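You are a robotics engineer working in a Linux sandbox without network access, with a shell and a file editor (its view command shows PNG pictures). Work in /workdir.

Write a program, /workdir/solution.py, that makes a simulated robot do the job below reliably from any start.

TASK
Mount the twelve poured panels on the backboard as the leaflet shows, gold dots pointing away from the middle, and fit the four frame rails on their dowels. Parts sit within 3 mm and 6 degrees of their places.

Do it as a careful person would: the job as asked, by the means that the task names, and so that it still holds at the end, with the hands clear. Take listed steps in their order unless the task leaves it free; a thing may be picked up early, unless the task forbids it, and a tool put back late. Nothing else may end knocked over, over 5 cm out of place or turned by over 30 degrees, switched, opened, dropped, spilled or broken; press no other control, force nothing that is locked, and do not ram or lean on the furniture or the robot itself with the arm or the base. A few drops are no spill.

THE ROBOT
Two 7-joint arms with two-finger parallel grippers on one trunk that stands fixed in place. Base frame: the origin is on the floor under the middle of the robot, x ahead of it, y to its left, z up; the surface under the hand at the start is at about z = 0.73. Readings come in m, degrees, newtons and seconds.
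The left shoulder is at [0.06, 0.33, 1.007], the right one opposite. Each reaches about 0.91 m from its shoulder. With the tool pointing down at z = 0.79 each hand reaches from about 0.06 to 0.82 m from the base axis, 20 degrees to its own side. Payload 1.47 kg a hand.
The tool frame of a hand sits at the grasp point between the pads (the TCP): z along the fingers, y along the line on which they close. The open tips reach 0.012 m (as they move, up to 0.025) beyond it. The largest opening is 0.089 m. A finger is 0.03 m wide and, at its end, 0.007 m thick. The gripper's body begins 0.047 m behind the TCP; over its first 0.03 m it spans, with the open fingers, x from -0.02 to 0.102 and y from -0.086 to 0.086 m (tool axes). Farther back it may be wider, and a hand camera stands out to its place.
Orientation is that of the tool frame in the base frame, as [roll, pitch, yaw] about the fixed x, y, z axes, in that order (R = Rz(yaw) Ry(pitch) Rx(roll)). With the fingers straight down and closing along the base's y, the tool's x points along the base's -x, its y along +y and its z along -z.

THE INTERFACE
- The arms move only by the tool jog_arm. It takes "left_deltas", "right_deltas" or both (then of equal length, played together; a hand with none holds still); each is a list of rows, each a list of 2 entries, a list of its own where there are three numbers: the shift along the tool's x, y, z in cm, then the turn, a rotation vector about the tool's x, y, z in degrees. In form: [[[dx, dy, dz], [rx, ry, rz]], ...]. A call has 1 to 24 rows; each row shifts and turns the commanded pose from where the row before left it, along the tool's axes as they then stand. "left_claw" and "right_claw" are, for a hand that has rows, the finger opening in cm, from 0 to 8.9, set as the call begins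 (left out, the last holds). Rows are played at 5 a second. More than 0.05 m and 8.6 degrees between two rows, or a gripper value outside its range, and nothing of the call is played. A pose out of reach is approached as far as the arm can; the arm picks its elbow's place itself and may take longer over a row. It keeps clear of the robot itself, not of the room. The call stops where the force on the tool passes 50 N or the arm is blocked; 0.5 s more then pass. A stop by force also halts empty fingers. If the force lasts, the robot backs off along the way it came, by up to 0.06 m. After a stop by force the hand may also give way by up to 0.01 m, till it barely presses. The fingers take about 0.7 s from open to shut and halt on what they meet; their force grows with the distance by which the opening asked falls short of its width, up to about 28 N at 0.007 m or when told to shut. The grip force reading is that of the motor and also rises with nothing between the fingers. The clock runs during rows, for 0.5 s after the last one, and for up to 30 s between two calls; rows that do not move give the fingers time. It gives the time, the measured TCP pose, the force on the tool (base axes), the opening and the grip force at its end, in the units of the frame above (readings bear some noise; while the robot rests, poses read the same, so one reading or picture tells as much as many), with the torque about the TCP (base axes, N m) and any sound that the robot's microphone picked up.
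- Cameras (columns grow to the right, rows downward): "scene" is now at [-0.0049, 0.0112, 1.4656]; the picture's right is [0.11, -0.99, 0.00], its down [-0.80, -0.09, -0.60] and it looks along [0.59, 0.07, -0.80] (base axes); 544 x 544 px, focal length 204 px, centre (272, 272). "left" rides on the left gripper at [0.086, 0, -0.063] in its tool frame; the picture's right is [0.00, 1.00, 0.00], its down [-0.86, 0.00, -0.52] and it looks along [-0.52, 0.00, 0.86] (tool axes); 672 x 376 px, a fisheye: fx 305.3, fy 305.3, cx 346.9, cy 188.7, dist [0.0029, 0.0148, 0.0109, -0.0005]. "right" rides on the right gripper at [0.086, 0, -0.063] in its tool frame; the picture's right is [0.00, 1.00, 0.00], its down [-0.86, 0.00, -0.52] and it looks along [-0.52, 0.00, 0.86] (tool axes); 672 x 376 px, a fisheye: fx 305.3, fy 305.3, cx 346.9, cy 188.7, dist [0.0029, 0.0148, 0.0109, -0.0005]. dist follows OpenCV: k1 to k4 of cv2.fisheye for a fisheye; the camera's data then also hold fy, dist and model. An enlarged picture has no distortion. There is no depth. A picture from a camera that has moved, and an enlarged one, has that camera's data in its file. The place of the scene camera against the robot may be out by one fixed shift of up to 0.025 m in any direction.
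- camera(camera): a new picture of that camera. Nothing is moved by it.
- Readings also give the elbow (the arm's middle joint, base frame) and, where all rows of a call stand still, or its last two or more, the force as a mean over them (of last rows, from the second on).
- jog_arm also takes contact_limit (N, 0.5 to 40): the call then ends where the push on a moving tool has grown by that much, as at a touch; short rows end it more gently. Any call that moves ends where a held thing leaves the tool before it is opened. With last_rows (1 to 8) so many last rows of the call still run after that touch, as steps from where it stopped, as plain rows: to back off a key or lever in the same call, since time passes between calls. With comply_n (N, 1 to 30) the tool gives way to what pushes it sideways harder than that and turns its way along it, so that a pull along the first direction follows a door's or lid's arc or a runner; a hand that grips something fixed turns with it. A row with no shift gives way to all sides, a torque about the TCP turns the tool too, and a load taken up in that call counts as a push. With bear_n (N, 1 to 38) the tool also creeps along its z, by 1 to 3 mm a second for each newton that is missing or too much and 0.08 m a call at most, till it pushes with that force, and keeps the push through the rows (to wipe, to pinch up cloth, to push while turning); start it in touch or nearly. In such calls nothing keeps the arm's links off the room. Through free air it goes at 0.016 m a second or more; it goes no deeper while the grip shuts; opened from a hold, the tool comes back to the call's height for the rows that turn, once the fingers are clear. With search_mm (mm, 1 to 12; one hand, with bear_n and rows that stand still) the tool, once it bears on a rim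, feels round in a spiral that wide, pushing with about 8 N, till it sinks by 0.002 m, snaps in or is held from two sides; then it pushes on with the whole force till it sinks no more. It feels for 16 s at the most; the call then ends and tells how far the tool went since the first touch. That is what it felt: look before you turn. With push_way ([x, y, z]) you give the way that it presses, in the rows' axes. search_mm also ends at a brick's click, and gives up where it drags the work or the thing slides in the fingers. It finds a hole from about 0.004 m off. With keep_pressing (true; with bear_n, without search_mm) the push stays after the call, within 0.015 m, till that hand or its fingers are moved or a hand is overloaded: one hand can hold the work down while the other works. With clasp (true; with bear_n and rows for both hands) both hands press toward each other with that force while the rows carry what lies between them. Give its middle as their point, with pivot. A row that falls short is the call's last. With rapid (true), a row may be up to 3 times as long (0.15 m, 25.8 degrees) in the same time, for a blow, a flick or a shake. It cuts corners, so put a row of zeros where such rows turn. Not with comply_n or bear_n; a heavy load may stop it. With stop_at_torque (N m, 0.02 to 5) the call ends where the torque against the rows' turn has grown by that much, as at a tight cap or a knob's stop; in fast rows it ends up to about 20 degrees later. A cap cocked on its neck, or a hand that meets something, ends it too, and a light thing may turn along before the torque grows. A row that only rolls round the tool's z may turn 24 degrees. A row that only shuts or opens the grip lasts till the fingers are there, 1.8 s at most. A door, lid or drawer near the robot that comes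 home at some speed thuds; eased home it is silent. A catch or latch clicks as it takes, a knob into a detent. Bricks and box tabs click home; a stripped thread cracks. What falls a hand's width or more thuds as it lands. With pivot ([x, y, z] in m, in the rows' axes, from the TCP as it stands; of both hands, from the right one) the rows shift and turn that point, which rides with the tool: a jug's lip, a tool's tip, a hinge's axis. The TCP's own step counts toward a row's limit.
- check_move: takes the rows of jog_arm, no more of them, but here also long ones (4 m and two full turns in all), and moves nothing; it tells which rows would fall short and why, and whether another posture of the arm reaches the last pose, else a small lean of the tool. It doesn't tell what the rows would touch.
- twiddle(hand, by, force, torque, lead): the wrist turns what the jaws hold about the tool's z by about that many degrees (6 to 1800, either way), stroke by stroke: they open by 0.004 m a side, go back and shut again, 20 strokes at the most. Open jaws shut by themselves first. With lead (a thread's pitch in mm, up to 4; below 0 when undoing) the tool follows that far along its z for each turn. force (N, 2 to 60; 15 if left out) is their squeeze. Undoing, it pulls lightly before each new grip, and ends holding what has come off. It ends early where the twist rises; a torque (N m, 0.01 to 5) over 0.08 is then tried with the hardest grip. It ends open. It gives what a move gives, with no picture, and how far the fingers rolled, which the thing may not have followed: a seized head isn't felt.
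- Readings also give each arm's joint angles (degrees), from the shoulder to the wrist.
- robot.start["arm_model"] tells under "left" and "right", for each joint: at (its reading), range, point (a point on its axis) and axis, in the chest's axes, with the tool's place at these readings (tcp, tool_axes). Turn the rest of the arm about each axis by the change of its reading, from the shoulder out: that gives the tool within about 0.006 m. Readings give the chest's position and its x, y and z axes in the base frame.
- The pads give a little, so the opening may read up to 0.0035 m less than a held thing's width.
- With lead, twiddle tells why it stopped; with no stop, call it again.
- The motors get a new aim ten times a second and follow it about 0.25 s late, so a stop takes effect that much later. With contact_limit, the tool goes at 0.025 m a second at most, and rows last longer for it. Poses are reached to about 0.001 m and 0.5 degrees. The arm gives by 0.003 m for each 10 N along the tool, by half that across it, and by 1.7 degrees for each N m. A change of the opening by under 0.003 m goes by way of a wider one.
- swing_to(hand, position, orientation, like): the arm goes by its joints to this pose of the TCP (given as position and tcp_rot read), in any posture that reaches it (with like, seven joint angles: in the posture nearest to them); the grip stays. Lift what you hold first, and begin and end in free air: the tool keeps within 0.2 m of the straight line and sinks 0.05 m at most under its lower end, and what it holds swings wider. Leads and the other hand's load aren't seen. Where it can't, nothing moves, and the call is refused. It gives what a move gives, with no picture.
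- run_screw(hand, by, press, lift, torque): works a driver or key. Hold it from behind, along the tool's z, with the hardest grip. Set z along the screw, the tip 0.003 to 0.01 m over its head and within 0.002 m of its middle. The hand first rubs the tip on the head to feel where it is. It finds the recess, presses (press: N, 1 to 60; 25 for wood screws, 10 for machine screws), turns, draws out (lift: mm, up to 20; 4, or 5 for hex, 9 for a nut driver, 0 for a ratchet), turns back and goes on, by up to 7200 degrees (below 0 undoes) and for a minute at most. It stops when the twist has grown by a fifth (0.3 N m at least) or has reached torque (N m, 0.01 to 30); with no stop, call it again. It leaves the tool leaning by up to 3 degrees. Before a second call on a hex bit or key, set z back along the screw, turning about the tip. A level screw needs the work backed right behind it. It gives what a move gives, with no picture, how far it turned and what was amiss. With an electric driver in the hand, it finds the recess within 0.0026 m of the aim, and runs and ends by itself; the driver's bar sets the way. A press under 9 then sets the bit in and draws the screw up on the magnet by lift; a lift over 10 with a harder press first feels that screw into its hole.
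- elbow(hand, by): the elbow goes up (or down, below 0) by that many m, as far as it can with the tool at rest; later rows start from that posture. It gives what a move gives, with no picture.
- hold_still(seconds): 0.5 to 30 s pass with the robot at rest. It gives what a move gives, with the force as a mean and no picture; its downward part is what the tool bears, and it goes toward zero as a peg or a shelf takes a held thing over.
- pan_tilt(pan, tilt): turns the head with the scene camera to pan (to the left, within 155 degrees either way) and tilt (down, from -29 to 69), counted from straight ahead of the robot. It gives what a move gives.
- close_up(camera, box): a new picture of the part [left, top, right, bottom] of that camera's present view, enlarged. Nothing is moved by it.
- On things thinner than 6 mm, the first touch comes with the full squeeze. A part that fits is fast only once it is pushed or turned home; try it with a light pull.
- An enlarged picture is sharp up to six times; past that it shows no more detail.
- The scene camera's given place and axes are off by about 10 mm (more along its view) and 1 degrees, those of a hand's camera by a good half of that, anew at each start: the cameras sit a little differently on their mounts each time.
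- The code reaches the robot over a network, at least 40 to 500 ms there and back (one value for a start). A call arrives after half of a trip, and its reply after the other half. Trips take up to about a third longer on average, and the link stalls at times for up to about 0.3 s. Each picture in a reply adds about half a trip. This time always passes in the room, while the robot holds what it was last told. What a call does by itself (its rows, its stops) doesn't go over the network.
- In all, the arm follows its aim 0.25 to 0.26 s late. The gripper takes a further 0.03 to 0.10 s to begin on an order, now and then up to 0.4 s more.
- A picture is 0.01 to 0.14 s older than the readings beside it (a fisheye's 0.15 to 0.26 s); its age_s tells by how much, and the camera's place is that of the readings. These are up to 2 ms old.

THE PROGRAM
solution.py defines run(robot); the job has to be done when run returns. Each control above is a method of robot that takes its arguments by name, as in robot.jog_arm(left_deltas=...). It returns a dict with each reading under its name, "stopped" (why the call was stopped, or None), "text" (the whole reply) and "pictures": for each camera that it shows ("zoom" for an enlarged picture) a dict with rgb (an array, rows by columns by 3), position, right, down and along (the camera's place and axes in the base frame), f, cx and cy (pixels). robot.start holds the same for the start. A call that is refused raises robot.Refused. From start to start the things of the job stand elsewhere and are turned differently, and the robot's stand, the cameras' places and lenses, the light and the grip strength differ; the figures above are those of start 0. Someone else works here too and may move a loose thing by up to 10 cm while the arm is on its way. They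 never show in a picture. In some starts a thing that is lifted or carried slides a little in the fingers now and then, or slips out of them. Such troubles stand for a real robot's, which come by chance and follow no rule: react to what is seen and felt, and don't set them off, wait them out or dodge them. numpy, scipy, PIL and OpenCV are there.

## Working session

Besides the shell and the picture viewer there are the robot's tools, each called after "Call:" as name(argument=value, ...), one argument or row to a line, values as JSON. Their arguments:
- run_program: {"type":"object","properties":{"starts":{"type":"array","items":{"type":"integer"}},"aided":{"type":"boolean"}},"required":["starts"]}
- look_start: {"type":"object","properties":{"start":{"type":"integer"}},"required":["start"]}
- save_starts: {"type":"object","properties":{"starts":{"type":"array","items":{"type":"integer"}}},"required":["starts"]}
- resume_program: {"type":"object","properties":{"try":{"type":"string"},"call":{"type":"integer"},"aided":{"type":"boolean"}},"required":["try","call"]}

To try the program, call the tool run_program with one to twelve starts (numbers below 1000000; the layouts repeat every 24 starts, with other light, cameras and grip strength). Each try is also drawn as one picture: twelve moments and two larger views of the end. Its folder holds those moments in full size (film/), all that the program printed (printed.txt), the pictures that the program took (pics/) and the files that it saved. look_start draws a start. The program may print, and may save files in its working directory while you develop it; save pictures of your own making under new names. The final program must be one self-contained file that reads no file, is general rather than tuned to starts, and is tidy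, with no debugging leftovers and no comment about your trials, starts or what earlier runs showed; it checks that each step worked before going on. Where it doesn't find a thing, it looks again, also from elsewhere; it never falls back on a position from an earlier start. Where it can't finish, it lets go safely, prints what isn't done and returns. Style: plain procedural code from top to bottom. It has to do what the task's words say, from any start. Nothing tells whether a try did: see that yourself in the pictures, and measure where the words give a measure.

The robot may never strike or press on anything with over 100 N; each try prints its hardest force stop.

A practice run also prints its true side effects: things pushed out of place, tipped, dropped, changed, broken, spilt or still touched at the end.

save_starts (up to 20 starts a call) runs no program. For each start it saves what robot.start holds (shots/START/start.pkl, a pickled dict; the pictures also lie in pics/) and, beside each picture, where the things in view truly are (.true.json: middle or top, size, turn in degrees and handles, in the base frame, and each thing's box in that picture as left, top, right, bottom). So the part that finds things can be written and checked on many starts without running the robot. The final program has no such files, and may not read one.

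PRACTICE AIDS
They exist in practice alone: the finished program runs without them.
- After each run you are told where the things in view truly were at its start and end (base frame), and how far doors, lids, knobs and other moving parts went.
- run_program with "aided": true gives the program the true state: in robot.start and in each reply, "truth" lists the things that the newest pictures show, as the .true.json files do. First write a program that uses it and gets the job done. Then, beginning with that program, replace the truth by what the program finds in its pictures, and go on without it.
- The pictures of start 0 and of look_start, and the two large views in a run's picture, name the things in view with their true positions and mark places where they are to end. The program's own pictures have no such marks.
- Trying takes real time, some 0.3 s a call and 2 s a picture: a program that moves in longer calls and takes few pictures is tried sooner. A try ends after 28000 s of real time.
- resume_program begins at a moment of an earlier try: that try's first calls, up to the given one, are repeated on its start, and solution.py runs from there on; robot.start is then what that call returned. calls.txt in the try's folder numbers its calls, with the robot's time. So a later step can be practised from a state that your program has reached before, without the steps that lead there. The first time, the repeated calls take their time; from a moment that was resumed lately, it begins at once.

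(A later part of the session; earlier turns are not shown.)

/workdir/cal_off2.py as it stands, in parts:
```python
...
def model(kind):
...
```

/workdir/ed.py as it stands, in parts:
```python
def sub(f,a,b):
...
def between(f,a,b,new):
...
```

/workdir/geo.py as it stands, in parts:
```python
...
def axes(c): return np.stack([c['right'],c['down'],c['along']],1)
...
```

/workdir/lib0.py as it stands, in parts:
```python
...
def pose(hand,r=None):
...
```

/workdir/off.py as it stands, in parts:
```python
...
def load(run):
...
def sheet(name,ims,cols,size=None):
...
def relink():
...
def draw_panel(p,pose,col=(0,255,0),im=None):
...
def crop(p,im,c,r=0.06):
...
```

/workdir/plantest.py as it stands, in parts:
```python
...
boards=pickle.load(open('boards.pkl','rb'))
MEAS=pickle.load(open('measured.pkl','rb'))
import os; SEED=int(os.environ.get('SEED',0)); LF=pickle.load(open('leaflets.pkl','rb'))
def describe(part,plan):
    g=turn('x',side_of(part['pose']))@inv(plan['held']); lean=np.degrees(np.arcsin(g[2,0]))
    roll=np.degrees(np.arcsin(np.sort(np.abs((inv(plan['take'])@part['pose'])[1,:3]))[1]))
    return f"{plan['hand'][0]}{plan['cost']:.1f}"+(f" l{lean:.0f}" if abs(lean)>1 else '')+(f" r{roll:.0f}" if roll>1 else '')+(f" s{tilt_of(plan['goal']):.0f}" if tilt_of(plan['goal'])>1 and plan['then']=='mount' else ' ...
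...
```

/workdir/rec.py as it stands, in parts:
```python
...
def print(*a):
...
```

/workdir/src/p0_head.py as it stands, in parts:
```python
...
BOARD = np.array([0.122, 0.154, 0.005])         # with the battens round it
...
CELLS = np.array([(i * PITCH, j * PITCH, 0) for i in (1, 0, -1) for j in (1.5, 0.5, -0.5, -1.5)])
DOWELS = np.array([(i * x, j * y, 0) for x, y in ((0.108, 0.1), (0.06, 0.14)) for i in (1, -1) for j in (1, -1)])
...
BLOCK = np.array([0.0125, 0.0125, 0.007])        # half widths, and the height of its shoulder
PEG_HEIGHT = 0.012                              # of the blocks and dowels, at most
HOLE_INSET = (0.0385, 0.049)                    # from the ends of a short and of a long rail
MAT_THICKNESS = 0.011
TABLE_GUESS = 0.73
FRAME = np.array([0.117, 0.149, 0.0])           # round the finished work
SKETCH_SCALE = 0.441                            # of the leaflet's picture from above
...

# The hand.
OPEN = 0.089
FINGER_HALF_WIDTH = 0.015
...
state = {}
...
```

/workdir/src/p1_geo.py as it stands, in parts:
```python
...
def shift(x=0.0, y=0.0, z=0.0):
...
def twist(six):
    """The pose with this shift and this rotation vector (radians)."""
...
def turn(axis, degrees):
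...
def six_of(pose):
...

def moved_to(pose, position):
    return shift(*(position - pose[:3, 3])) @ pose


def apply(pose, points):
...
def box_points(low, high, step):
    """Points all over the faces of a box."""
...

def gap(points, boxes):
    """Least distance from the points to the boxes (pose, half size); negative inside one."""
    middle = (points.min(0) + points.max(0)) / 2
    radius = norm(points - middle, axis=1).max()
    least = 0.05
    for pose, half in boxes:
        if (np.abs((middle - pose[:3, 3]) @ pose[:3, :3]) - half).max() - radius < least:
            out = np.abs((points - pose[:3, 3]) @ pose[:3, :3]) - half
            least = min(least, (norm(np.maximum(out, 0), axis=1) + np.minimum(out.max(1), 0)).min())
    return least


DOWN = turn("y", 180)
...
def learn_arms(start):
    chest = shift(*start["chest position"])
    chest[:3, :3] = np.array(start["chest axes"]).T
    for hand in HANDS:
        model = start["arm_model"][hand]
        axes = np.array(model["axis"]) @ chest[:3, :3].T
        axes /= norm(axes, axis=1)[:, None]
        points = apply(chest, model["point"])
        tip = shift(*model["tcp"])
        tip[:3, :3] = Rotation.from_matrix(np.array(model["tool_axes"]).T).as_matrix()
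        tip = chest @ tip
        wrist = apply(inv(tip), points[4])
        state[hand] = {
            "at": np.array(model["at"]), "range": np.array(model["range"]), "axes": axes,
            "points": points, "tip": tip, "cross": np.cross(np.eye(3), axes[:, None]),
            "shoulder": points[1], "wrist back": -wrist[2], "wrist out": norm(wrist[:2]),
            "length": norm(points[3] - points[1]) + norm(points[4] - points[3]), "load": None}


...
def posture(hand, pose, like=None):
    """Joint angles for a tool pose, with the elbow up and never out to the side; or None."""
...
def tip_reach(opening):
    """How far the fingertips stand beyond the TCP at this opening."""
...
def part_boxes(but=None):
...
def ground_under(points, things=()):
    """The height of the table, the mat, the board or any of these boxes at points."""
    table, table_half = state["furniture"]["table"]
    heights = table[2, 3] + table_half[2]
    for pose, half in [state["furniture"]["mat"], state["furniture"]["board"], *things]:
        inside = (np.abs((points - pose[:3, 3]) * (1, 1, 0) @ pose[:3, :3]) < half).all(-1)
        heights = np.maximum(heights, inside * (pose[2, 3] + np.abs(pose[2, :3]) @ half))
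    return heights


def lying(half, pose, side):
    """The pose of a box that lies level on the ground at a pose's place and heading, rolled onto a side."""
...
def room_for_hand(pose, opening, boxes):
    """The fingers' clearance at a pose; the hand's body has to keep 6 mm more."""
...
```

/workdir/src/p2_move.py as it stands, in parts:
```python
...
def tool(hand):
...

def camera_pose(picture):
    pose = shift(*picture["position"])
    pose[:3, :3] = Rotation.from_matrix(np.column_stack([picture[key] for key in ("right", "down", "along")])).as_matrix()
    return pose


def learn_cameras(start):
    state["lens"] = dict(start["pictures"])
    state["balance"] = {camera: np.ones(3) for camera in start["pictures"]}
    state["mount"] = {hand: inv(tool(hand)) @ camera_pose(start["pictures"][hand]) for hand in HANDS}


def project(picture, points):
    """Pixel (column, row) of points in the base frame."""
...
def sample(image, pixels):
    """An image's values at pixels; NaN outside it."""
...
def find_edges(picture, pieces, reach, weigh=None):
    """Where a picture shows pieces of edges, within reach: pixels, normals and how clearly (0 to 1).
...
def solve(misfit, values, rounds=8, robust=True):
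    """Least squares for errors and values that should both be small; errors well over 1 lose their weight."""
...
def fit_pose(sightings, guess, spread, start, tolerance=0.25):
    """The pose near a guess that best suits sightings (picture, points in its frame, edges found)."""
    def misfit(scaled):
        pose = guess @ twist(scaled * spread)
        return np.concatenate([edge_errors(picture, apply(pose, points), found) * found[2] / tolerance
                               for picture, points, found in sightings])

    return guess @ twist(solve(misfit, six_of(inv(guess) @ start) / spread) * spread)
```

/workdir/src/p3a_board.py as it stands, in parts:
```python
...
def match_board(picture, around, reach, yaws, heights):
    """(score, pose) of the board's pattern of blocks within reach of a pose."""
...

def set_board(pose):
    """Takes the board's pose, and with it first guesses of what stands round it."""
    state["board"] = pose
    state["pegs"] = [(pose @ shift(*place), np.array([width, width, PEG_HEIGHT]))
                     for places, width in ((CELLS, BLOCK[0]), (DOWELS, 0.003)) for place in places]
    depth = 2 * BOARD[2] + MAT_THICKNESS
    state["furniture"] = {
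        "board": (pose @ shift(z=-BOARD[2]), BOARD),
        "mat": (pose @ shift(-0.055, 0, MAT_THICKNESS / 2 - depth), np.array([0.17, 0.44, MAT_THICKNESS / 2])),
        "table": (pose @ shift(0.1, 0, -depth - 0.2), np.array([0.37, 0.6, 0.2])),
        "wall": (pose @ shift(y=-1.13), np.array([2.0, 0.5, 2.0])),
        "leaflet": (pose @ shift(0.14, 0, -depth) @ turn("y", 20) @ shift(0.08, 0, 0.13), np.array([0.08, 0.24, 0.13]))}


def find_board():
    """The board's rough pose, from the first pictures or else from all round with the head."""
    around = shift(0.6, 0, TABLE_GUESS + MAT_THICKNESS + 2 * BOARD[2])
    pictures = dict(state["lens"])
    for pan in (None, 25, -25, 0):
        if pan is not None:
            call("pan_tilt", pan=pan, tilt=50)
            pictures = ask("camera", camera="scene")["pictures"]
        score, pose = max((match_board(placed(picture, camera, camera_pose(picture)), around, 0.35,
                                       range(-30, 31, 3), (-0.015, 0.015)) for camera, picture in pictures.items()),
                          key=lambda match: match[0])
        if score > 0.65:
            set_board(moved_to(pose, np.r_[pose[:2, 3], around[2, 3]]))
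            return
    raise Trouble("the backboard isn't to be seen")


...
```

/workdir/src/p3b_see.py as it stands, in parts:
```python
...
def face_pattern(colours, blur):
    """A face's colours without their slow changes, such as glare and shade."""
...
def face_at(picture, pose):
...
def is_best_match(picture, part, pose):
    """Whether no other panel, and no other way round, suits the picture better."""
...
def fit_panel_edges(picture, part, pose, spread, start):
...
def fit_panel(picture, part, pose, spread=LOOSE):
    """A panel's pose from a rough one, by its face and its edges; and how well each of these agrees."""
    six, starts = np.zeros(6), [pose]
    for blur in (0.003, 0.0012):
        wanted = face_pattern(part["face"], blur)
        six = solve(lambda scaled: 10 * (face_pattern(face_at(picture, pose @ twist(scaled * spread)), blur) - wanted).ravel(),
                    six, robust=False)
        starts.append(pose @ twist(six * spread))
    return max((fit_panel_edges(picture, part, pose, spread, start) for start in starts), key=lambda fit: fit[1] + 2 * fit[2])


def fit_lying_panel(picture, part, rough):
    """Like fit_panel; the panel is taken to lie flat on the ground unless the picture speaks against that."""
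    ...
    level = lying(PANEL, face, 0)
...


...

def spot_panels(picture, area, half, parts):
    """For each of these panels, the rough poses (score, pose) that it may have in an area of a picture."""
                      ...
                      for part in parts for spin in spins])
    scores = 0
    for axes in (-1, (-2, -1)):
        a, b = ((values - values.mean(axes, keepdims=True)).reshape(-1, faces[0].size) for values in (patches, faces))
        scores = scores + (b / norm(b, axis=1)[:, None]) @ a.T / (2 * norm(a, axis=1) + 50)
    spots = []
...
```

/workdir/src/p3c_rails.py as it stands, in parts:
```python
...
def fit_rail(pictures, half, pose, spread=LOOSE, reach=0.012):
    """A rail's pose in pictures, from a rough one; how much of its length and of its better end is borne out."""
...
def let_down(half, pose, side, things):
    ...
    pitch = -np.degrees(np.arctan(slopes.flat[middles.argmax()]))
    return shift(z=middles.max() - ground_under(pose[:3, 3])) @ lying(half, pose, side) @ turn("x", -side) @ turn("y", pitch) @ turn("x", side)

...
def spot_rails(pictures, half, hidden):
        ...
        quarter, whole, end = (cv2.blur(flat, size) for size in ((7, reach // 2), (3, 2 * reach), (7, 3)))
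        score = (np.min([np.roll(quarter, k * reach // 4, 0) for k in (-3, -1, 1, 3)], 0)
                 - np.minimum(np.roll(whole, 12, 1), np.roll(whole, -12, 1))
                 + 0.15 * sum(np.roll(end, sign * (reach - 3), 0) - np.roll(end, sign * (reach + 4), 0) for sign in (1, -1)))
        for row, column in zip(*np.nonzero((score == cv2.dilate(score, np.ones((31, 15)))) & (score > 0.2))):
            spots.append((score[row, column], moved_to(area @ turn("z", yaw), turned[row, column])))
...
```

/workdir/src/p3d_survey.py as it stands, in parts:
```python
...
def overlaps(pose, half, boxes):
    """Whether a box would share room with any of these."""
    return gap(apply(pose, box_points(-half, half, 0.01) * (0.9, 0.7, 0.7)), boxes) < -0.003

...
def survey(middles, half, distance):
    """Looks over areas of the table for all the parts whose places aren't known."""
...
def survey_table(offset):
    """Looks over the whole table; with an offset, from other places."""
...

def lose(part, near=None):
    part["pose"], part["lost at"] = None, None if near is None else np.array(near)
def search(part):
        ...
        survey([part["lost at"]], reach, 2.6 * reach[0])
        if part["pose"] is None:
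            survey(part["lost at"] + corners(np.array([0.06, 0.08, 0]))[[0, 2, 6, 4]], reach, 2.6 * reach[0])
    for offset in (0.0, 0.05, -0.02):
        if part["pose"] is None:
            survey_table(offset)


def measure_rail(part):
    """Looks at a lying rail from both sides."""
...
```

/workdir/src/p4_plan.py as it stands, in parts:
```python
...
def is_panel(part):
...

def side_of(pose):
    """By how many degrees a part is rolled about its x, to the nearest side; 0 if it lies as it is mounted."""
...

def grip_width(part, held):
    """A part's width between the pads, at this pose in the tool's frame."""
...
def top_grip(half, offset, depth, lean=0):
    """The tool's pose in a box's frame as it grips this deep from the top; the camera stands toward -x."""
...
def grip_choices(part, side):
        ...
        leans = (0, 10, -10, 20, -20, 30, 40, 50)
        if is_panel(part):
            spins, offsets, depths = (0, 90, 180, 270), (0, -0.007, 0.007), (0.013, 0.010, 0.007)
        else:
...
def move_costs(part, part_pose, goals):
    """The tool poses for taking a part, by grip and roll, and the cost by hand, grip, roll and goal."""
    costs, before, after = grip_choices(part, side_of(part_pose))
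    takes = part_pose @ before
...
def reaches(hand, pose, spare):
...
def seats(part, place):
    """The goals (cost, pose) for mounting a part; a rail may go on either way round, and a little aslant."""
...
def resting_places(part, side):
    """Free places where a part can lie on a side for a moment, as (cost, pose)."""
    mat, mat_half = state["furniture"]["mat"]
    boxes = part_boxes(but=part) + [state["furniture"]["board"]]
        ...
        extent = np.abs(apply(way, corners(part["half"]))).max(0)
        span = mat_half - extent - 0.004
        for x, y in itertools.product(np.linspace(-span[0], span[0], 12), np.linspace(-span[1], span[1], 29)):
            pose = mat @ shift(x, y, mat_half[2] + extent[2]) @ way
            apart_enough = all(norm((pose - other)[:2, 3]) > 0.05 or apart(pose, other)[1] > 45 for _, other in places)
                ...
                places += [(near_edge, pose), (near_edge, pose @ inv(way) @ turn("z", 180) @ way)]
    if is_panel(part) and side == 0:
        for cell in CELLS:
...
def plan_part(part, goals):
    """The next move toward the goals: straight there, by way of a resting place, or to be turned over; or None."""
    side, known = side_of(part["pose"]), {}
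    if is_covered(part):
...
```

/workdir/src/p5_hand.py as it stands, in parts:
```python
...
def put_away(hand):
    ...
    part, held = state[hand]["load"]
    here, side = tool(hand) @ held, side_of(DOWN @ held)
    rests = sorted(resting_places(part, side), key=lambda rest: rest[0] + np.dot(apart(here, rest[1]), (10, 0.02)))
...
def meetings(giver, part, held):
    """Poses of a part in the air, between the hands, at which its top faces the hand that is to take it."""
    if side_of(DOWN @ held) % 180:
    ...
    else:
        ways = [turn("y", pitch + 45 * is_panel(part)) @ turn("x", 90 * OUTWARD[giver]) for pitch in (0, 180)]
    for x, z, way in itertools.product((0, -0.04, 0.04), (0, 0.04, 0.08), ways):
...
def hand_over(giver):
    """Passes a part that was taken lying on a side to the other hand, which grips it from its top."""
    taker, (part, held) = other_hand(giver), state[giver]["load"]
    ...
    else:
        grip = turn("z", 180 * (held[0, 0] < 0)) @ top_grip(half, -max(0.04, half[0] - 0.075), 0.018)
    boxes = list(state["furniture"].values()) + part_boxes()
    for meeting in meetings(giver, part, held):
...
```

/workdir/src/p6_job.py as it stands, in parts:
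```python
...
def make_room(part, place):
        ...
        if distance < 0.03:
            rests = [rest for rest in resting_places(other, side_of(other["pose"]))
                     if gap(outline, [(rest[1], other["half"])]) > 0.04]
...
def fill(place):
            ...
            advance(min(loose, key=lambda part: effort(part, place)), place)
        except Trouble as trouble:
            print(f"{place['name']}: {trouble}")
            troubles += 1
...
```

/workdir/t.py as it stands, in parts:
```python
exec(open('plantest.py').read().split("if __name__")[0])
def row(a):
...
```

```bash
cd /workdir; export OMP_NUM_THREADS=1 OPENBLAS_NUM_THREADS=1
cat > t1.py <<'E'
from ed import *
import re,glob
# only rails are turned over
f='src/p4_plan.py'
between(f,'def side_of(pose):','def grip_width','''def side_of(part, pose):
    """By how many degrees a rail is rolled about its length, to the nearest side; 0 for a panel."""
    return 0 if is_panel(part) else 90 * int(round(np.arctan2(pose[2, 1], pose[2, 2]) / (np.pi / 2))) % 360


''')
sub(f,'side_of(part_pose)','side_of(part, part_pose)')
for g in (f,'src/p6_job.py'):
    s=open(g).read(); s=s.replace('side_of(part["pose"])','side_of(part, part["pose"])').replace('side_of(other["pose"])','side_of(other, other["pose"])'); open(g,'w').write(s)
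sub(f,'if is_panel(part) and side == 0:','if is_panel(part):')
f='src/p5_hand.py'
sub(f,'side_of(DOWN @ held)','side_of(part, DOWN @ held)')
sub(f,'turn("y", pitch + 45 * is_panel(part))','turn("y", pitch)')
sub(f,'"""Poses of a part in the air','"""Poses of a rail in the air')
sub(f,'"""Passes a part that was taken','"""Passes a rail that was taken')
between(f,'''    if is_panel(part):
        grip = turn("z", 90 + 90''','''    boxes = list(state["furniture"].values()) + part_boxes()''','''    grip = turn("z", 180 * (held[0, 0] < 0)) @ top_grip(half, -max(0.04, half[0] - 0.075), 0.018)
''')
sub('rec.py',"side_of(part['pose'])","side_of(part,part['pose'])")
sub('plantest.py',"side_of(part['pose'])","side_of(part,part['pose'])")
# the station
f='src/p0_head.py'
sub(f,'''MAT_THICKNESS = 0.011
TABLE_GUESS = 0.73
''','')
sub(f,'''# The hand.
''','''# The work station, from the board's middle: the board lies on a mat, and the mat on a table beside a wall.
MAT = np.array([0.17, 0.44, 0.0055])
MAT_AHEAD = -0.055
TABLE = np.array([0.37, 0.6, 0.2])
TABLE_AHEAD = 0.1
TABLE_HEIGHT = 0.73                             # roughly, in the base frame
WALL_ASIDE = -0.63

# The hand.
''')
f='src/p3a_board.py'
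between(f,'def set_board','def find_board','''def set_board(pose):
    """Takes the board's pose and places the work station round it; the leaflet gets ample room till it is seen."""
    state["board"] = pose
    state["pegs"] = [(pose @ shift(*place), np.array([width, width, PEG_HEIGHT]))
                     for places, width in ((CELLS, BLOCK[0]), (DOWELS, 0.003)) for place in places]
    ground = pose @ shift(z=-2 * BOARD[2] - 2 * MAT[2])
    state["furniture"] = {
        "board": (pose @ shift(z=-BOARD[2]), BOARD),
        "mat": (ground @ shift(MAT_AHEAD, 0, MAT[2]), MAT),
        "table": (ground @ shift(TABLE_AHEAD, 0, -TABLE[2]), TABLE),
        "wall": (ground @ shift(y=WALL_ASIDE - 0.5), np.array([2.0, 0.5, 2.0])),
        "leaflet": (ground @ shift(0.14) @ turn("y", 20) @ shift(0.08, 0, 0.13), np.array([0.08, 0.24, 0.13]))}


''')
sub(f,'TABLE_GUESS + MAT_THICKNESS + 2 * BOARD[2]','TABLE_HEIGHT + 2 * MAT[2] + 2 * BOARD[2]')
f='src/p4_plan.py'
sub(f,'mat, mat_half = state["furniture"]["mat"]','mat = state["furniture"]["mat"][0]')
sub(f,'span = mat_half - extent','span = MAT - extent')
sub(f,'mat_half[2] + extent[2]','MAT[2] + extent[2]')
sub('src/p1_geo.py','''    table, table_half = state["furniture"]["table"]
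    heights = table[2, 3] + table_half[2]
''','''    heights = state["furniture"]["table"][0][2, 3] + TABLE[2]
''')
E
python t1.py; cat src/p*.py > /tmp/all.py; python lint.py /tmp/all.py x; awk 'length>120{print FILENAME":"FNR": "$0}' src/p*.py
```

```text
unused local step box_points
unused local but part_boxes
unused local back ways_round
unused local height ways_round
unused local random ways_round
unused local size ways_round
unused local poses lambda
unused local poses lambda
unused local pose misfit
unused local held fit_rail
unused local line runs_on
unused local quarter spot_rails
unused local outline find_rails
unused local spin grip_choices
unused local puts move_costs
unused local fixed move_costs
unused local mouth seats
unused local outline make_room
unused {'run'}
src/p1_geo.py:210:         beside = [(tool(other) @ shift(0.025, 0, -0.14), np.array([0.08, 0.06, 0.16])), (tool(other) @ held, part["half"])]
src/p1_geo.py:251:         yield [shift(*size * random.uniform((-1, -1, 0), (0.5, 1, 0.6))) @ end @ turn("z", size * random.uniform(-200, 200))
src/p2_move.py:111:     pose[:3, :3] = Rotation.from_matrix(np.column_stack([picture[key] for key in ("right", "down", "along")])).as_matrix()
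src/p2_move.py:190:     ways = np.array([turn("z", yaw) @ DOWN @ turn("y", lean) for yaw in range(0, 360, 30) for lean in (-12, 0, 12, 24, 36)])
src/p3a_board.py:58:     found = find_edges(picture, apply(board, pieces), reach, lambda inside, outside: inside[..., 0] > 1.3 * outside[..., 0])
src/p3a_board.py:94:     score, picture["board"] = match_board(picture, state["board"], 0.06, range(-4, 5, 2), np.arange(-0.05, 0.051, 0.005))
src/p3b_see.py:104:         six = solve(lambda scaled: 10 * (face_pattern(face_at(picture, pose @ twist(scaled * spread)), blur) - wanted).ravel(),
src/p3b_see.py:107:     return max((fit_panel_edges(picture, part, pose, spread, start) for start in starts), key=lambda fit: fit[1] + 2 * fit[2])
src/p3c_rails.py:60:     return shift(z=middles.max() - ground_under(pose[:3, 3])) @ lying(half, pose, side) @ turn("x", -side) @ turn("y", pitch) @ turn("x", side)
src/p3c_rails.py:71:             spread = np.array([(0.01, 0.01, 0.0005 * slack), (0.005 * slack, 0.01 * slack, 0.05)]) @ np.abs(turn("x", side)[:3, :3])
src/p3c_rails.py:82:         breaks = [np.abs(colours[3:] - colours[:-3]).max() / colours.mean() for colours in seen if np.isfinite(colours).all()]
src/p3c_rails.py:114:         flat = np.nan_to_num(sample(wood, (apply(inv(area), points[0, 0]) - apply(inv(area), turned))[..., 1::-1] / step))
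src/p3c_rails.py:118:                  + 0.15 * sum(np.roll(end, sign * (reach - 3), 0) - np.roll(end, sign * (reach + 4), 0) for sign in (1, -1)))
src/p3d_survey.py:58:     tiles = ((-0.14, 0.42), (0.08, 0.42), (0.08, 0.16), (-0.14, 0.16), (-0.14, -0.16), (0.08, -0.16), (0.08, -0.42), (-0.14, -0.42))
src/p4_plan.py:34:     return shift(offset - dip, 0, half[2] - depth + abs(dip)) @ DOWN @ turn("y", lean) @ shift(z=-tip_reach(2 * half[1]))
src/p5_hand.py:67:             pose, sides, end = fit_rail([picture], half, guess, spread * (0.06, 1, 1, 1, 1, 1), 0.005 if sunk else 0.0019)
src/p5_hand.py:153:     if is_panel(state[hand]["load"][0]) and norm(apply(state["board"], CELLS)[:, :2] - goal[:2, 3], axis=1).min() < 0.001:
src/p5_hand.py:230:         clear = all(room_for_hand(stop, OPEN, boxes) > 0.015 and posture(hand, stop) is not None for hand, stop in stops)
src/p6_job.py:21:     errors = [six_of(inv(place["pose"] @ turn("z", spin)) @ part["pose"]) for spin in ((0,) if is_panel(part) else (0, 180))]
src/p6_job.py:35:     outline = np.vstack([apply(pose, box_points(-part["half"], part["half"], 0.01)) for pose in (part["pose"], place["pose"])])
src/p6_job.py:77:     return 50 if side_of(part, part["pose"]) else min(40, move_costs(part, part["pose"], seats(part, place["pose"]))[1].min())
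```

```bash
cd /workdir; export OMP_NUM_THREADS=1 OPENBLAS_NUM_THREADS=1
cat > t1.py <<'E'
from ed import *
import glob,re
f='src/p1_geo.py'
sub(f,'''np.array([0.08, 0.06, 0.16])), (tool(other) @ held, part["half"])]''','''np.array([0.08, 0.06, 0.16])),
                  (tool(other) @ held, part["half"])]''')
sub(f,'''        yield [shift(*size * random.uniform((-1, -1, 0), (0.5, 1, 0.6))) @ end @ turn("z", size * random.uniform(-200, 200))
               for end in (start, goal)]''','''        yield [shift(*size * random.uniform((-1, -1, 0), (0.5, 1, 0.6))) @ end
               @ turn("z", size * random.uniform(-200, 200)) for end in (start, goal)]''')
sub(f,'''def moved_to(''','''def pose_of(position, axes):
    """The pose at a position whose x, y and z come nearest to these three axes."""
    pose = shift(*position)
    pose[:3, :3] = Rotation.from_matrix(np.transpose(axes)).as_matrix()
    return pose


def moved_to(''')
sub(f,'''    chest = shift(*start["chest position"])
    chest[:3, :3] = np.array(start["chest axes"]).T
''','''    chest = pose_of(start["chest position"], start["chest axes"])
''')
sub(f,'''        tip = shift(*model["tcp"])
        tip[:3, :3] = Rotation.from_matrix(np.array(model["tool_axes"]).T).as_matrix()
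        tip = chest @ tip
''','''        tip = chest @ pose_of(model["tcp"], model["tool_axes"])
''')
f='src/p2_move.py'
between(f,'def camera_pose','def learn_cameras','''def camera_pose(picture):
    return pose_of(picture["position"], [picture[key] for key in ("right", "down", "along")])


''')
sub(f,'''    ways = np.array([turn("z", yaw) @ DOWN @ turn("y", lean) for yaw in range(0, 360, 30) for lean in (-12, 0, 12, 24, 36)])''','''    ways = np.array([turn("z", yaw) @ DOWN @ turn("y", lean)
                     for yaw in range(0, 360, 30) for lean in (-12, 0, 12, 24, 36)])''')
f='src/p3a_board.py'
sub(f,'''    found = find_edges(picture, apply(board, pieces), reach, lambda inside, outside: inside[..., 0] > 1.3 * outside[..., 0])''','''    found = find_edges(picture, apply(board, pieces), reach,
                       lambda inside, outside: inside[..., 0] > 1.3 * outside[..., 0])''')
sub(f,'''    score, picture["board"] = match_board(picture, state["board"], 0.06, range(-4, 5, 2), np.arange(-0.05, 0.051, 0.005))''','''    heights = np.linspace(-0.05, 0.05, 21)
    score, picture["board"] = match_board(picture, state["board"], 0.06, range(-4, 5, 2), heights)''')
f='src/p3b_see.py'
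between(f,'''    six, starts = np.zeros(6), [pose]''','def fit_lying_panel','''    def misfit(scaled):
        seen = face_at(picture, pose @ twist(scaled * spread))
        return 10 * (face_pattern(seen, blur) - wanted).ravel()

    scaled, starts = np.zeros(6), [pose]
    for blur in (0.003, 0.0012):
        wanted = face_pattern(part["face"], blur)
        scaled = solve(misfit, scaled, robust=False)
        starts.append(pose @ twist(scaled * spread))
    fits = [fit_panel_edges(picture, part, pose, spread, start) for start in starts]
    return max(fits, key=lambda fit: fit[1] + 2 * fit[2])


''')
f='src/p3c_rails.py'
sub(f,'''    return shift(z=middles.max() - ground_under(pose[:3, 3])) @ lying(half, pose, side) @ turn("x", -side) @ turn("y", pitch) @ turn("x", side)''','''    raised = shift(z=middles.max() - ground_under(pose[:3, 3])) @ lying(half, pose, side)
    return raised @ turn("x", -side) @ turn("y", pitch) @ turn("x", side)''')
sub(f,'''            spread = np.array([(0.01, 0.01, 0.0005 * slack), (0.005 * slack, 0.01 * slack, 0.05)]) @ np.abs(turn("x", side)[:3, :3])
            fit = fit_rail(pictures, half, guess, spread.ravel())''','''            spread = np.array([(0.01, 0.01, 0.0005 * slack), (0.005 * slack, 0.01 * slack, 0.05)])
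            fit = fit_rail(pictures, half, guess, (spread @ np.abs(turn("x", side)[:3, :3])).ravel())''')
sub(f,'''        breaks = [np.abs(colours[3:] - colours[:-3]).max() / colours.mean() for colours in seen if np.isfinite(colours).all()]''','''        breaks = [np.abs(colours[3:] - colours[:-3]).max() / colours.mean()
                  for colours in seen if np.isfinite(colours).all()]''')
sub(f,'''        flat = np.nan_to_num(sample(wood, (apply(inv(area), points[0, 0]) - apply(inv(area), turned))[..., 1::-1] / step))''','''        pixels = (apply(inv(area), points[0, 0]) - apply(inv(area), turned))[..., 1::-1] / step
        flat = np.nan_to_num(sample(wood, pixels))''')
between(f,'''        score = (np.min([np.roll(quarter''','''        for row, column in zip(*np.nonzero((score ==''','''        filled = np.min([np.roll(quarter, k * reach // 4, 0) for k in (-3, -1, 1, 3)], 0)
        beside = np.minimum(np.roll(whole, 12, 1), np.roll(whole, -12, 1))
        ending = sum(np.roll(end, sign * (reach - 3), 0) - np.roll(end, sign * (reach + 4), 0) for sign in (1, -1))
        score = filled - beside + 0.15 * ending
''')
f='src/p3d_survey.py'
between(f,'''    tiles = ((-0.14, 0.42)''','def lose','''    tiles = [(-0.14, 0.42), (0.08, 0.42), (0.08, 0.16), (-0.14, 0.16)]
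    tiles += [(x, -y) for x, y in reversed(tiles)]
    middles = apply(state["board"], [(x - offset, y + offset, 0) for x, y in tiles])
    survey(middles, np.array([0.13, 0.17]), 0.4 - offset)


''')
f='src/p4_plan.py'
sub(f,'''    return shift(offset - dip, 0, half[2] - depth + abs(dip)) @ DOWN @ turn("y", lean) @ shift(z=-tip_reach(2 * half[1]))''','''    tips = shift(offset - dip, 0, half[2] - depth + abs(dip)) @ DOWN @ turn("y", lean)
    return tips @ shift(z=-tip_reach(2 * half[1]))''')
f='src/p5_hand.py'
sub(f,'''            pose, sides, end = fit_rail([picture], half, guess, spread * (0.06, 1, 1, 1, 1, 1), 0.005 if sunk else 0.0019)''','''            reach = 0.005 if sunk else 0.0019
            pose, sides, end = fit_rail([picture], half, guess, spread * (0.06, 1, 1, 1, 1, 1), reach)''')
sub(f,'''    if is_panel(state[hand]["load"][0]) and norm(apply(state["board"], CELLS)[:, :2] - goal[:2, 3], axis=1).min() < 0.001:''','''    over_block = norm(apply(state["board"], CELLS)[:, :2] - goal[:2, 3], axis=1).min() < 0.001
    if over_block and is_panel(state[hand]["load"][0]):''')
sub(f,'''        clear = all(room_for_hand(stop, OPEN, boxes) > 0.015 and posture(hand, stop) is not None for hand, stop in stops)''','''        clear = all(room_for_hand(stop, OPEN, boxes) > 0.015 and reaches(hand, stop, -0.003) for hand, stop in stops)''')
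f='src/p6_job.py'
sub(f,'''    errors = [six_of(inv(place["pose"] @ turn("z", spin)) @ part["pose"]) for spin in ((0,) if is_panel(part) else (0, 180))]''','''    spins = (0,) if is_panel(part) else (0, 180)
    errors = [six_of(inv(place["pose"] @ turn("z", spin)) @ part["pose"]) for spin in spins]''')
sub(f,'''    outline = np.vstack([apply(pose, box_points(-part["half"], part["half"], 0.01)) for pose in (part["pose"], place["pose"])])''','''    outline = np.vstack([apply(pose, surface(part["half"], 0.01)) for pose in (part["pose"], place["pose"])])''')
sub(f,'''    return 50 if side_of(part, part["pose"]) else min(40, move_costs(part, part["pose"], seats(part, place["pose"]))[1].min())''','''    if side_of(part, part["pose"]):
        return 50
    return min(40, move_costs(part, part["pose"], seats(part, place["pose"]))[1].min())''')
sub('src/p1_geo.py','def gap(','''def surface(half, step):
    return box_points(-half, half, step)


def gap(''')
for g in glob.glob('src/p*.py'):
    s=open(g).read()
    if 'p1_' in g: s=s.replace('box_points(-part["half"], part["half"],','surface(part["half"],')
    else: s=s.replace('box_points(-part["half"], part["half"],','surface(part["half"],').replace('box_points(-half, half,','surface(half,')
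    s=re.sub(r'\n{4,}','\n\n\n',s)
    s=('' if 'p0_' in g else '\n\n')+s.strip('\n')+'\n'
    open(g,'w').write(s)
E
python t1.py; cat src/p*.py > /tmp/all.py; awk 'length>120{print FILENAME":"FNR": "$0}' src/p*.py; python -m pyflakes /tmp/all.py 2>&1 | head; python -m pycodestyle --max-line-length=120 /tmp/all.py 2>&1 | head -5;  SEED=0 python plantest.py 6 17 20 | cut -c1-220; python reg.py > reg4.txt 2>&1; diff reg3.txt reg4.txt
```

```text
python3.13: No module named pyflakes
python3.13: No module named pycodestyle
6 [0.7 0. ] 11s white:r5.8 l50 rest > r0.3; long:l12.7 l-20 s8 o-128 h33; short:l5.6 l-20 r8 o-53 h33
17 [0.64 0.1 ] 8s green:l4.1 l10 r8; long:l2.7 o-75 h29 turn over
20 [0.6  0.05] 4s short:r0.3 o25 h20 turn over
```

```bash
cd /workdir; export OMP_NUM_THREADS=1 OPENBLAS_NUM_THREADS=1
grep -h "survey 8" runs/01[3467]*/log.txt | awk '$1<200' | grep -v "missing \[\]" | cut -c1-100; for d in runs/01[3467]*; do awk -v d=$d '$1<200 && /survey 8/ && !/missing \[\]/{print d}' $d/log.txt; done
cat > t.py <<'E'
exec(open('off.py').read())
ims=[]
for run,i,c in (('017_start119',9,(0.752,-0.335,0.749)),('011_start28',7,None)):
    R=load(run); relink(); part=state['parts'][i]
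    if c is None: c=[t for t in R['truth'] if t['name'].startswith('yellow')][0]['centre']
    c=np.array(c)
    for p in [p for p in R['pics'] if p['tag']=='survey'][:8]:
        u=project(p,c)
        if np.all(u>0) and np.all(u<p['rgb'].shape[1::-1]):
            S=sorted(spot_panels(p,moved_to(state['board'],c),np.array([.03,.03]),[part])[0],key=lambda s:-s[0]); im=p['rgb'].copy()
            for s,r in S[:1]:
                f=fit_lying_panel(p,part,r); print(run,round(s,2),np.round(f[1:],2),is_best_match(p,part,f[0])); draw_panel(p,f[0],im=im)
            ims.append(crop(p,p['rgb'],c,0.06))
sheet('a',ims,4,(300,300))
E
python t.py
```

```text
   168 survey 8 pic 20 missing ['panel 2 of row 3']
   153 survey 8 pic 19 missing ['panel 3 of row 1']
   153 survey 8 pic 19 missing ['panel 2 of row 3']
   160 survey 8 pic 19 missing ['panel 1 of row 3']
   184 survey 8 pic 19 missing ['short rail']
   159 survey 8 pic 19 missing ['panel 2 of row 3']
runs/014_start65
runs/016_start73
runs/016_start82
runs/017_start110
runs/017_start112
runs/017_start119
017_start119 0.47 [0.18 0.06] False
017_start119 0.55 [0.22 0.26] False
011_start28 0.94 [0.96 1.  ] True
```

View /workdir/v/a.png

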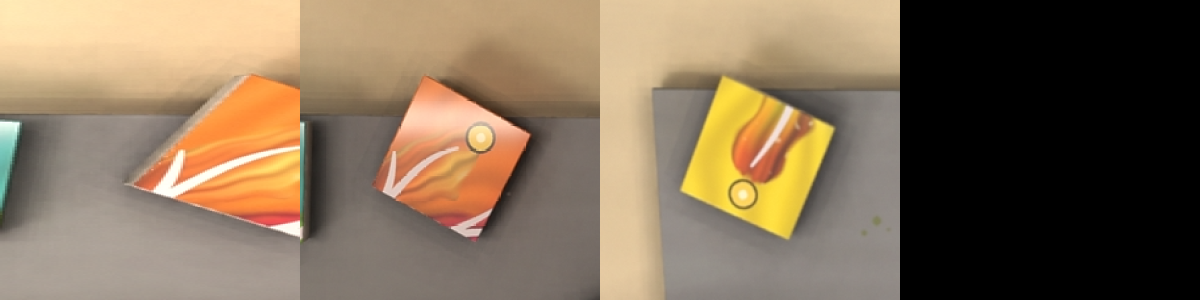

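```bash
cd /workdir; export OMP_NUM_THREADS=1 OPENBLAS_NUM_THREADS=1
cat > t.py <<'E'
exec(open('off.py').read())
MEAS=pickle.load(open('measured.pkl','rb'))
src=open('src/p3b_see.py').read(); src=src[src.index('def spot_panels'):]
old=src[src.index('    for axes in (-1, (-2, -1)):'):src.index('        scores = scores +')]
def variant(deg):
    new=f'''    basis = np.linalg.qr(np.polynomial.polynomial.polyvander2d(*disc[inside].T[:2], (2, 2))[:, {[[0],[0,1,3],[0,1,2,3,4,6]][deg]}])[0].astype(np.float32)
    for level in (lambda values: values @ basis @ basis.T, lambda values: values.mean((-2, -1), keepdims=True)):
        a, b = ((values - level(values)).reshape(-1, faces[0].size) for values in (patches, faces))
'''
    g=dict(globals()); exec(src.replace(old,new),g); return g['spot_panels']
V=[variant(d) for d in range(3)]
T=[(-0.14, 0.42), (0.08, 0.42), (0.08, 0.16), (-0.14, 0.16)]; T+=[(x,-y) for x,y in reversed(T)]
def one(d):
    R=load(d); relink(); P=[p for p in R['pics'] if p['tag']=='survey'][:8]; out=[]
    for f in V:
        S=[[] for _ in range(12)]
        for p,(x,y) in zip(P,T):
            for k,s in enumerate(f(p,state['board']@shift(x,y,-0.002),np.array([0.13,0.17]),state['parts'][:12])): S[k]+=s
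        row=[]
        for k in range(12):
            t=MEAS[R['n']%24].get(k)
            if t is None: continue
            good=[s for s,r in S[k] if norm((r-t)[:2,3])<0.009 and (r[:2,0]@t[:2,0])/norm(t[:2,0])>0.95]; g=max(good,default=0)
            row.append((g,max([s for s,r in S[k] if norm((r-t)[:2,3])>0.02],default=0),sum(s>g for s,r in S[k])))
        out.append(row)
    return out
import multiprocessing as mp
D=[d[5:] for d in sorted(glob.glob('runs/01[67]*')+glob.glob('runs/014*'))]
with mp.Pool(2) as pool: O=pool.map(one,D,1)
for v in range(3):
    A=np.array([r for o in O for r in o[v]]); print(v,'true',np.sort(A[:,0])[:10].round(2),'false max',np.sort(A[:,1])[-3:].round(2),'ranks',np.sort(A[:,2])[-10:])
E
time python t.py
```

```text
0 true [0.   0.   0.   0.   0.   0.62 0.67 0.69 0.73 0.74] false max [0.8  0.8  0.81] ranks [  0.   0.   1.   1.   1. 141. 146. 161. 211. 244.]
1 true [0.   0.   0.   0.   0.62 0.7  0.74 0.74 0.75 0.79] false max [0.79 0.79 0.79] ranks [  0.   0.   0.   0.   0.   1. 176. 177. 178. 235.]
2 true [0.52 0.55 0.66 0.67 0.67 0.7  0.71 0.73 0.73 0.75] false max [0.74 0.74 0.75] ranks [ 0.  0.  0.  0.  0.  0.  0.  1.  8. 53.]
real	3m40.755s
user	5m4.855s
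sys	1m59.453s
```

```bash
cd /workdir; export OMP_NUM_THREADS=1 OPENBLAS_NUM_THREADS=1
python - <<'E'
s=open('t.py').read()
a=s.index('def variant'); b=s.index('T=[(-0.14')
s=s[:a]+'''old=src[src.index('    for axes in (-1, (-2, -1)):'):src.index('    spots = []')]
def variant(deg,w):
    new=f\'\'\'    basis = np.linalg.qr(np.polynomial.polynomial.polyvander2d(*disc[inside].T[:2], ({deg}, {deg})))[0].astype(np.float32)
    for w,level in (({w},lambda values: values @ basis @ basis.T), (1-{w},lambda values: values.mean((-2, -1), keepdims=True))):
        a, b = ((values - level(values)).reshape(-1, faces[0].size) for values in (patches, faces))
        scores = scores + w*(b / norm(b, axis=1)[:, None]) @ a.T / (norm(a, axis=1) + 25)
\'\'\'
    g=dict(globals()); exec(src.replace(old,new),g); return g['spot_panels']
V=[variant(2,0.5),variant(2,0.7),variant(2,1.0)]
'''+s[b:]
open('t.py','w').write(s)
E
time python t.py
```

```text
0 true [0.48 0.56 0.67 0.67 0.7  0.7  0.71 0.71 0.74 0.74] false max [0.74 0.75 0.75] ranks [  0.   0.   0.   0.   0.   0.   0.   1.   4. 136.]
1 true [0.45 0.52 0.65 0.68 0.69 0.69 0.69 0.7  0.73 0.74] false max [0.75 0.75 0.75] ranks [0. 0. 0. 0. 0. 0. 0. 1. 1. 7.]
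2 true [0.   0.   0.57 0.65 0.66 0.68 0.68 0.69 0.7  0.71] false max [0.75 0.76 0.77] ranks [ 0.  0.  0.  0.  0.  0.  3.  3. 19. 25.]
real	3m28.612s
user	5m5.453s
sys	1m34.329s
```

```bash
cd /workdir; export OMP_NUM_THREADS=1 OPENBLAS_NUM_THREADS=1
cat > t1.py <<'E'
from ed import *
f='src/p3b_see.py'
between(f,'''    scores = 0
''','''    spots = []''','''    shading = np.linalg.qr(np.polynomial.polynomial.polyvander2d(*disc[inside].T[:2], (2, 2)))[0].astype(np.float32)
    scores = 0
    for weight, level in ((0.7, lambda values: values @ shading @ shading.T),
                          (0.3, lambda values: values.mean((-2, -1), keepdims=True))):
        a, b = ((values - level(values)).reshape(-1, faces[0].size) for values in (patches, faces))
        scores = scores + weight * (b / norm(b, axis=1)[:, None]) @ a.T / (norm(a, axis=1) + 25)
''')
f='src/p3d_survey.py'
between(f,'''    for offset in (0.0, 0.05, -0.02):''','def measure_rail','''    if part["pose"] is None:
        for offset in (0.0, 0.05, -0.02):
            if any(other["pose"] is None for other in state["parts"]):
                survey_table(offset)


''')
sub('src/p6_job.py','''        except Trouble as trouble:
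            print(f"{place['name']}: {trouble}")''','''        except (Trouble, ValueError) as trouble:
            print(f"{place['name']}: {trouble}")''')
sub('src/p6_job.py','''        except Trouble as trouble:
            print(f"{step.__name__}''','''        except (Trouble, ValueError) as trouble:
            print(f"{step.__name__}''')
E
python t1.py; python reg.py > reg5.txt 2>&1; diff reg4.txt reg5.txt; sh build.sh
```

```text
2,3c2
<   MISSING yellow
<   survey max [0.7 0.7 2.  1.1] hover max [1.2 0.9 0.8 1.3 3.9] rms [0.5 0.5 0.5 0.4 1.6] minq [0.75 0.78]
---
>   survey max [0.7 0.7 2.  1. ] hover max [1.2 0.9 0.8 1.3 3.9] rms [0.5 0.4 0.5 0.4 1.5] minq [0.75 0.78]
9c8
<   survey max [2.3 0.8 6.6 0.6] hover max [0.9 0.7 2.  0.5 0.5] rms [0.4 0.4 1.2 0.3 0.2] minq [0.85 0.81]
---
>   survey max [2.3 0.9 6.6 0.6] hover max [0.9 0.7 2.  0.5 0.5] rms [0.4 0.4 1.2 0.3 0.2] minq [0.85 0.81]
39c38
<   survey max [2.5 1.1 7.3 0.7] hover max [1.1 0.9 1.6 0.6 2. ] rms [0.5 0.4 0.8 0.3 0.6] minq [0.76 0.64]
---
>   survey max [2.5 1.1 7.3 1. ] hover max [1.1 0.9 1.6 0.6 2. ] rms [0.5 0.4 0.8 0.3 0.6] minq [0.76 0.64]
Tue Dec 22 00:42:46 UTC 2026
```

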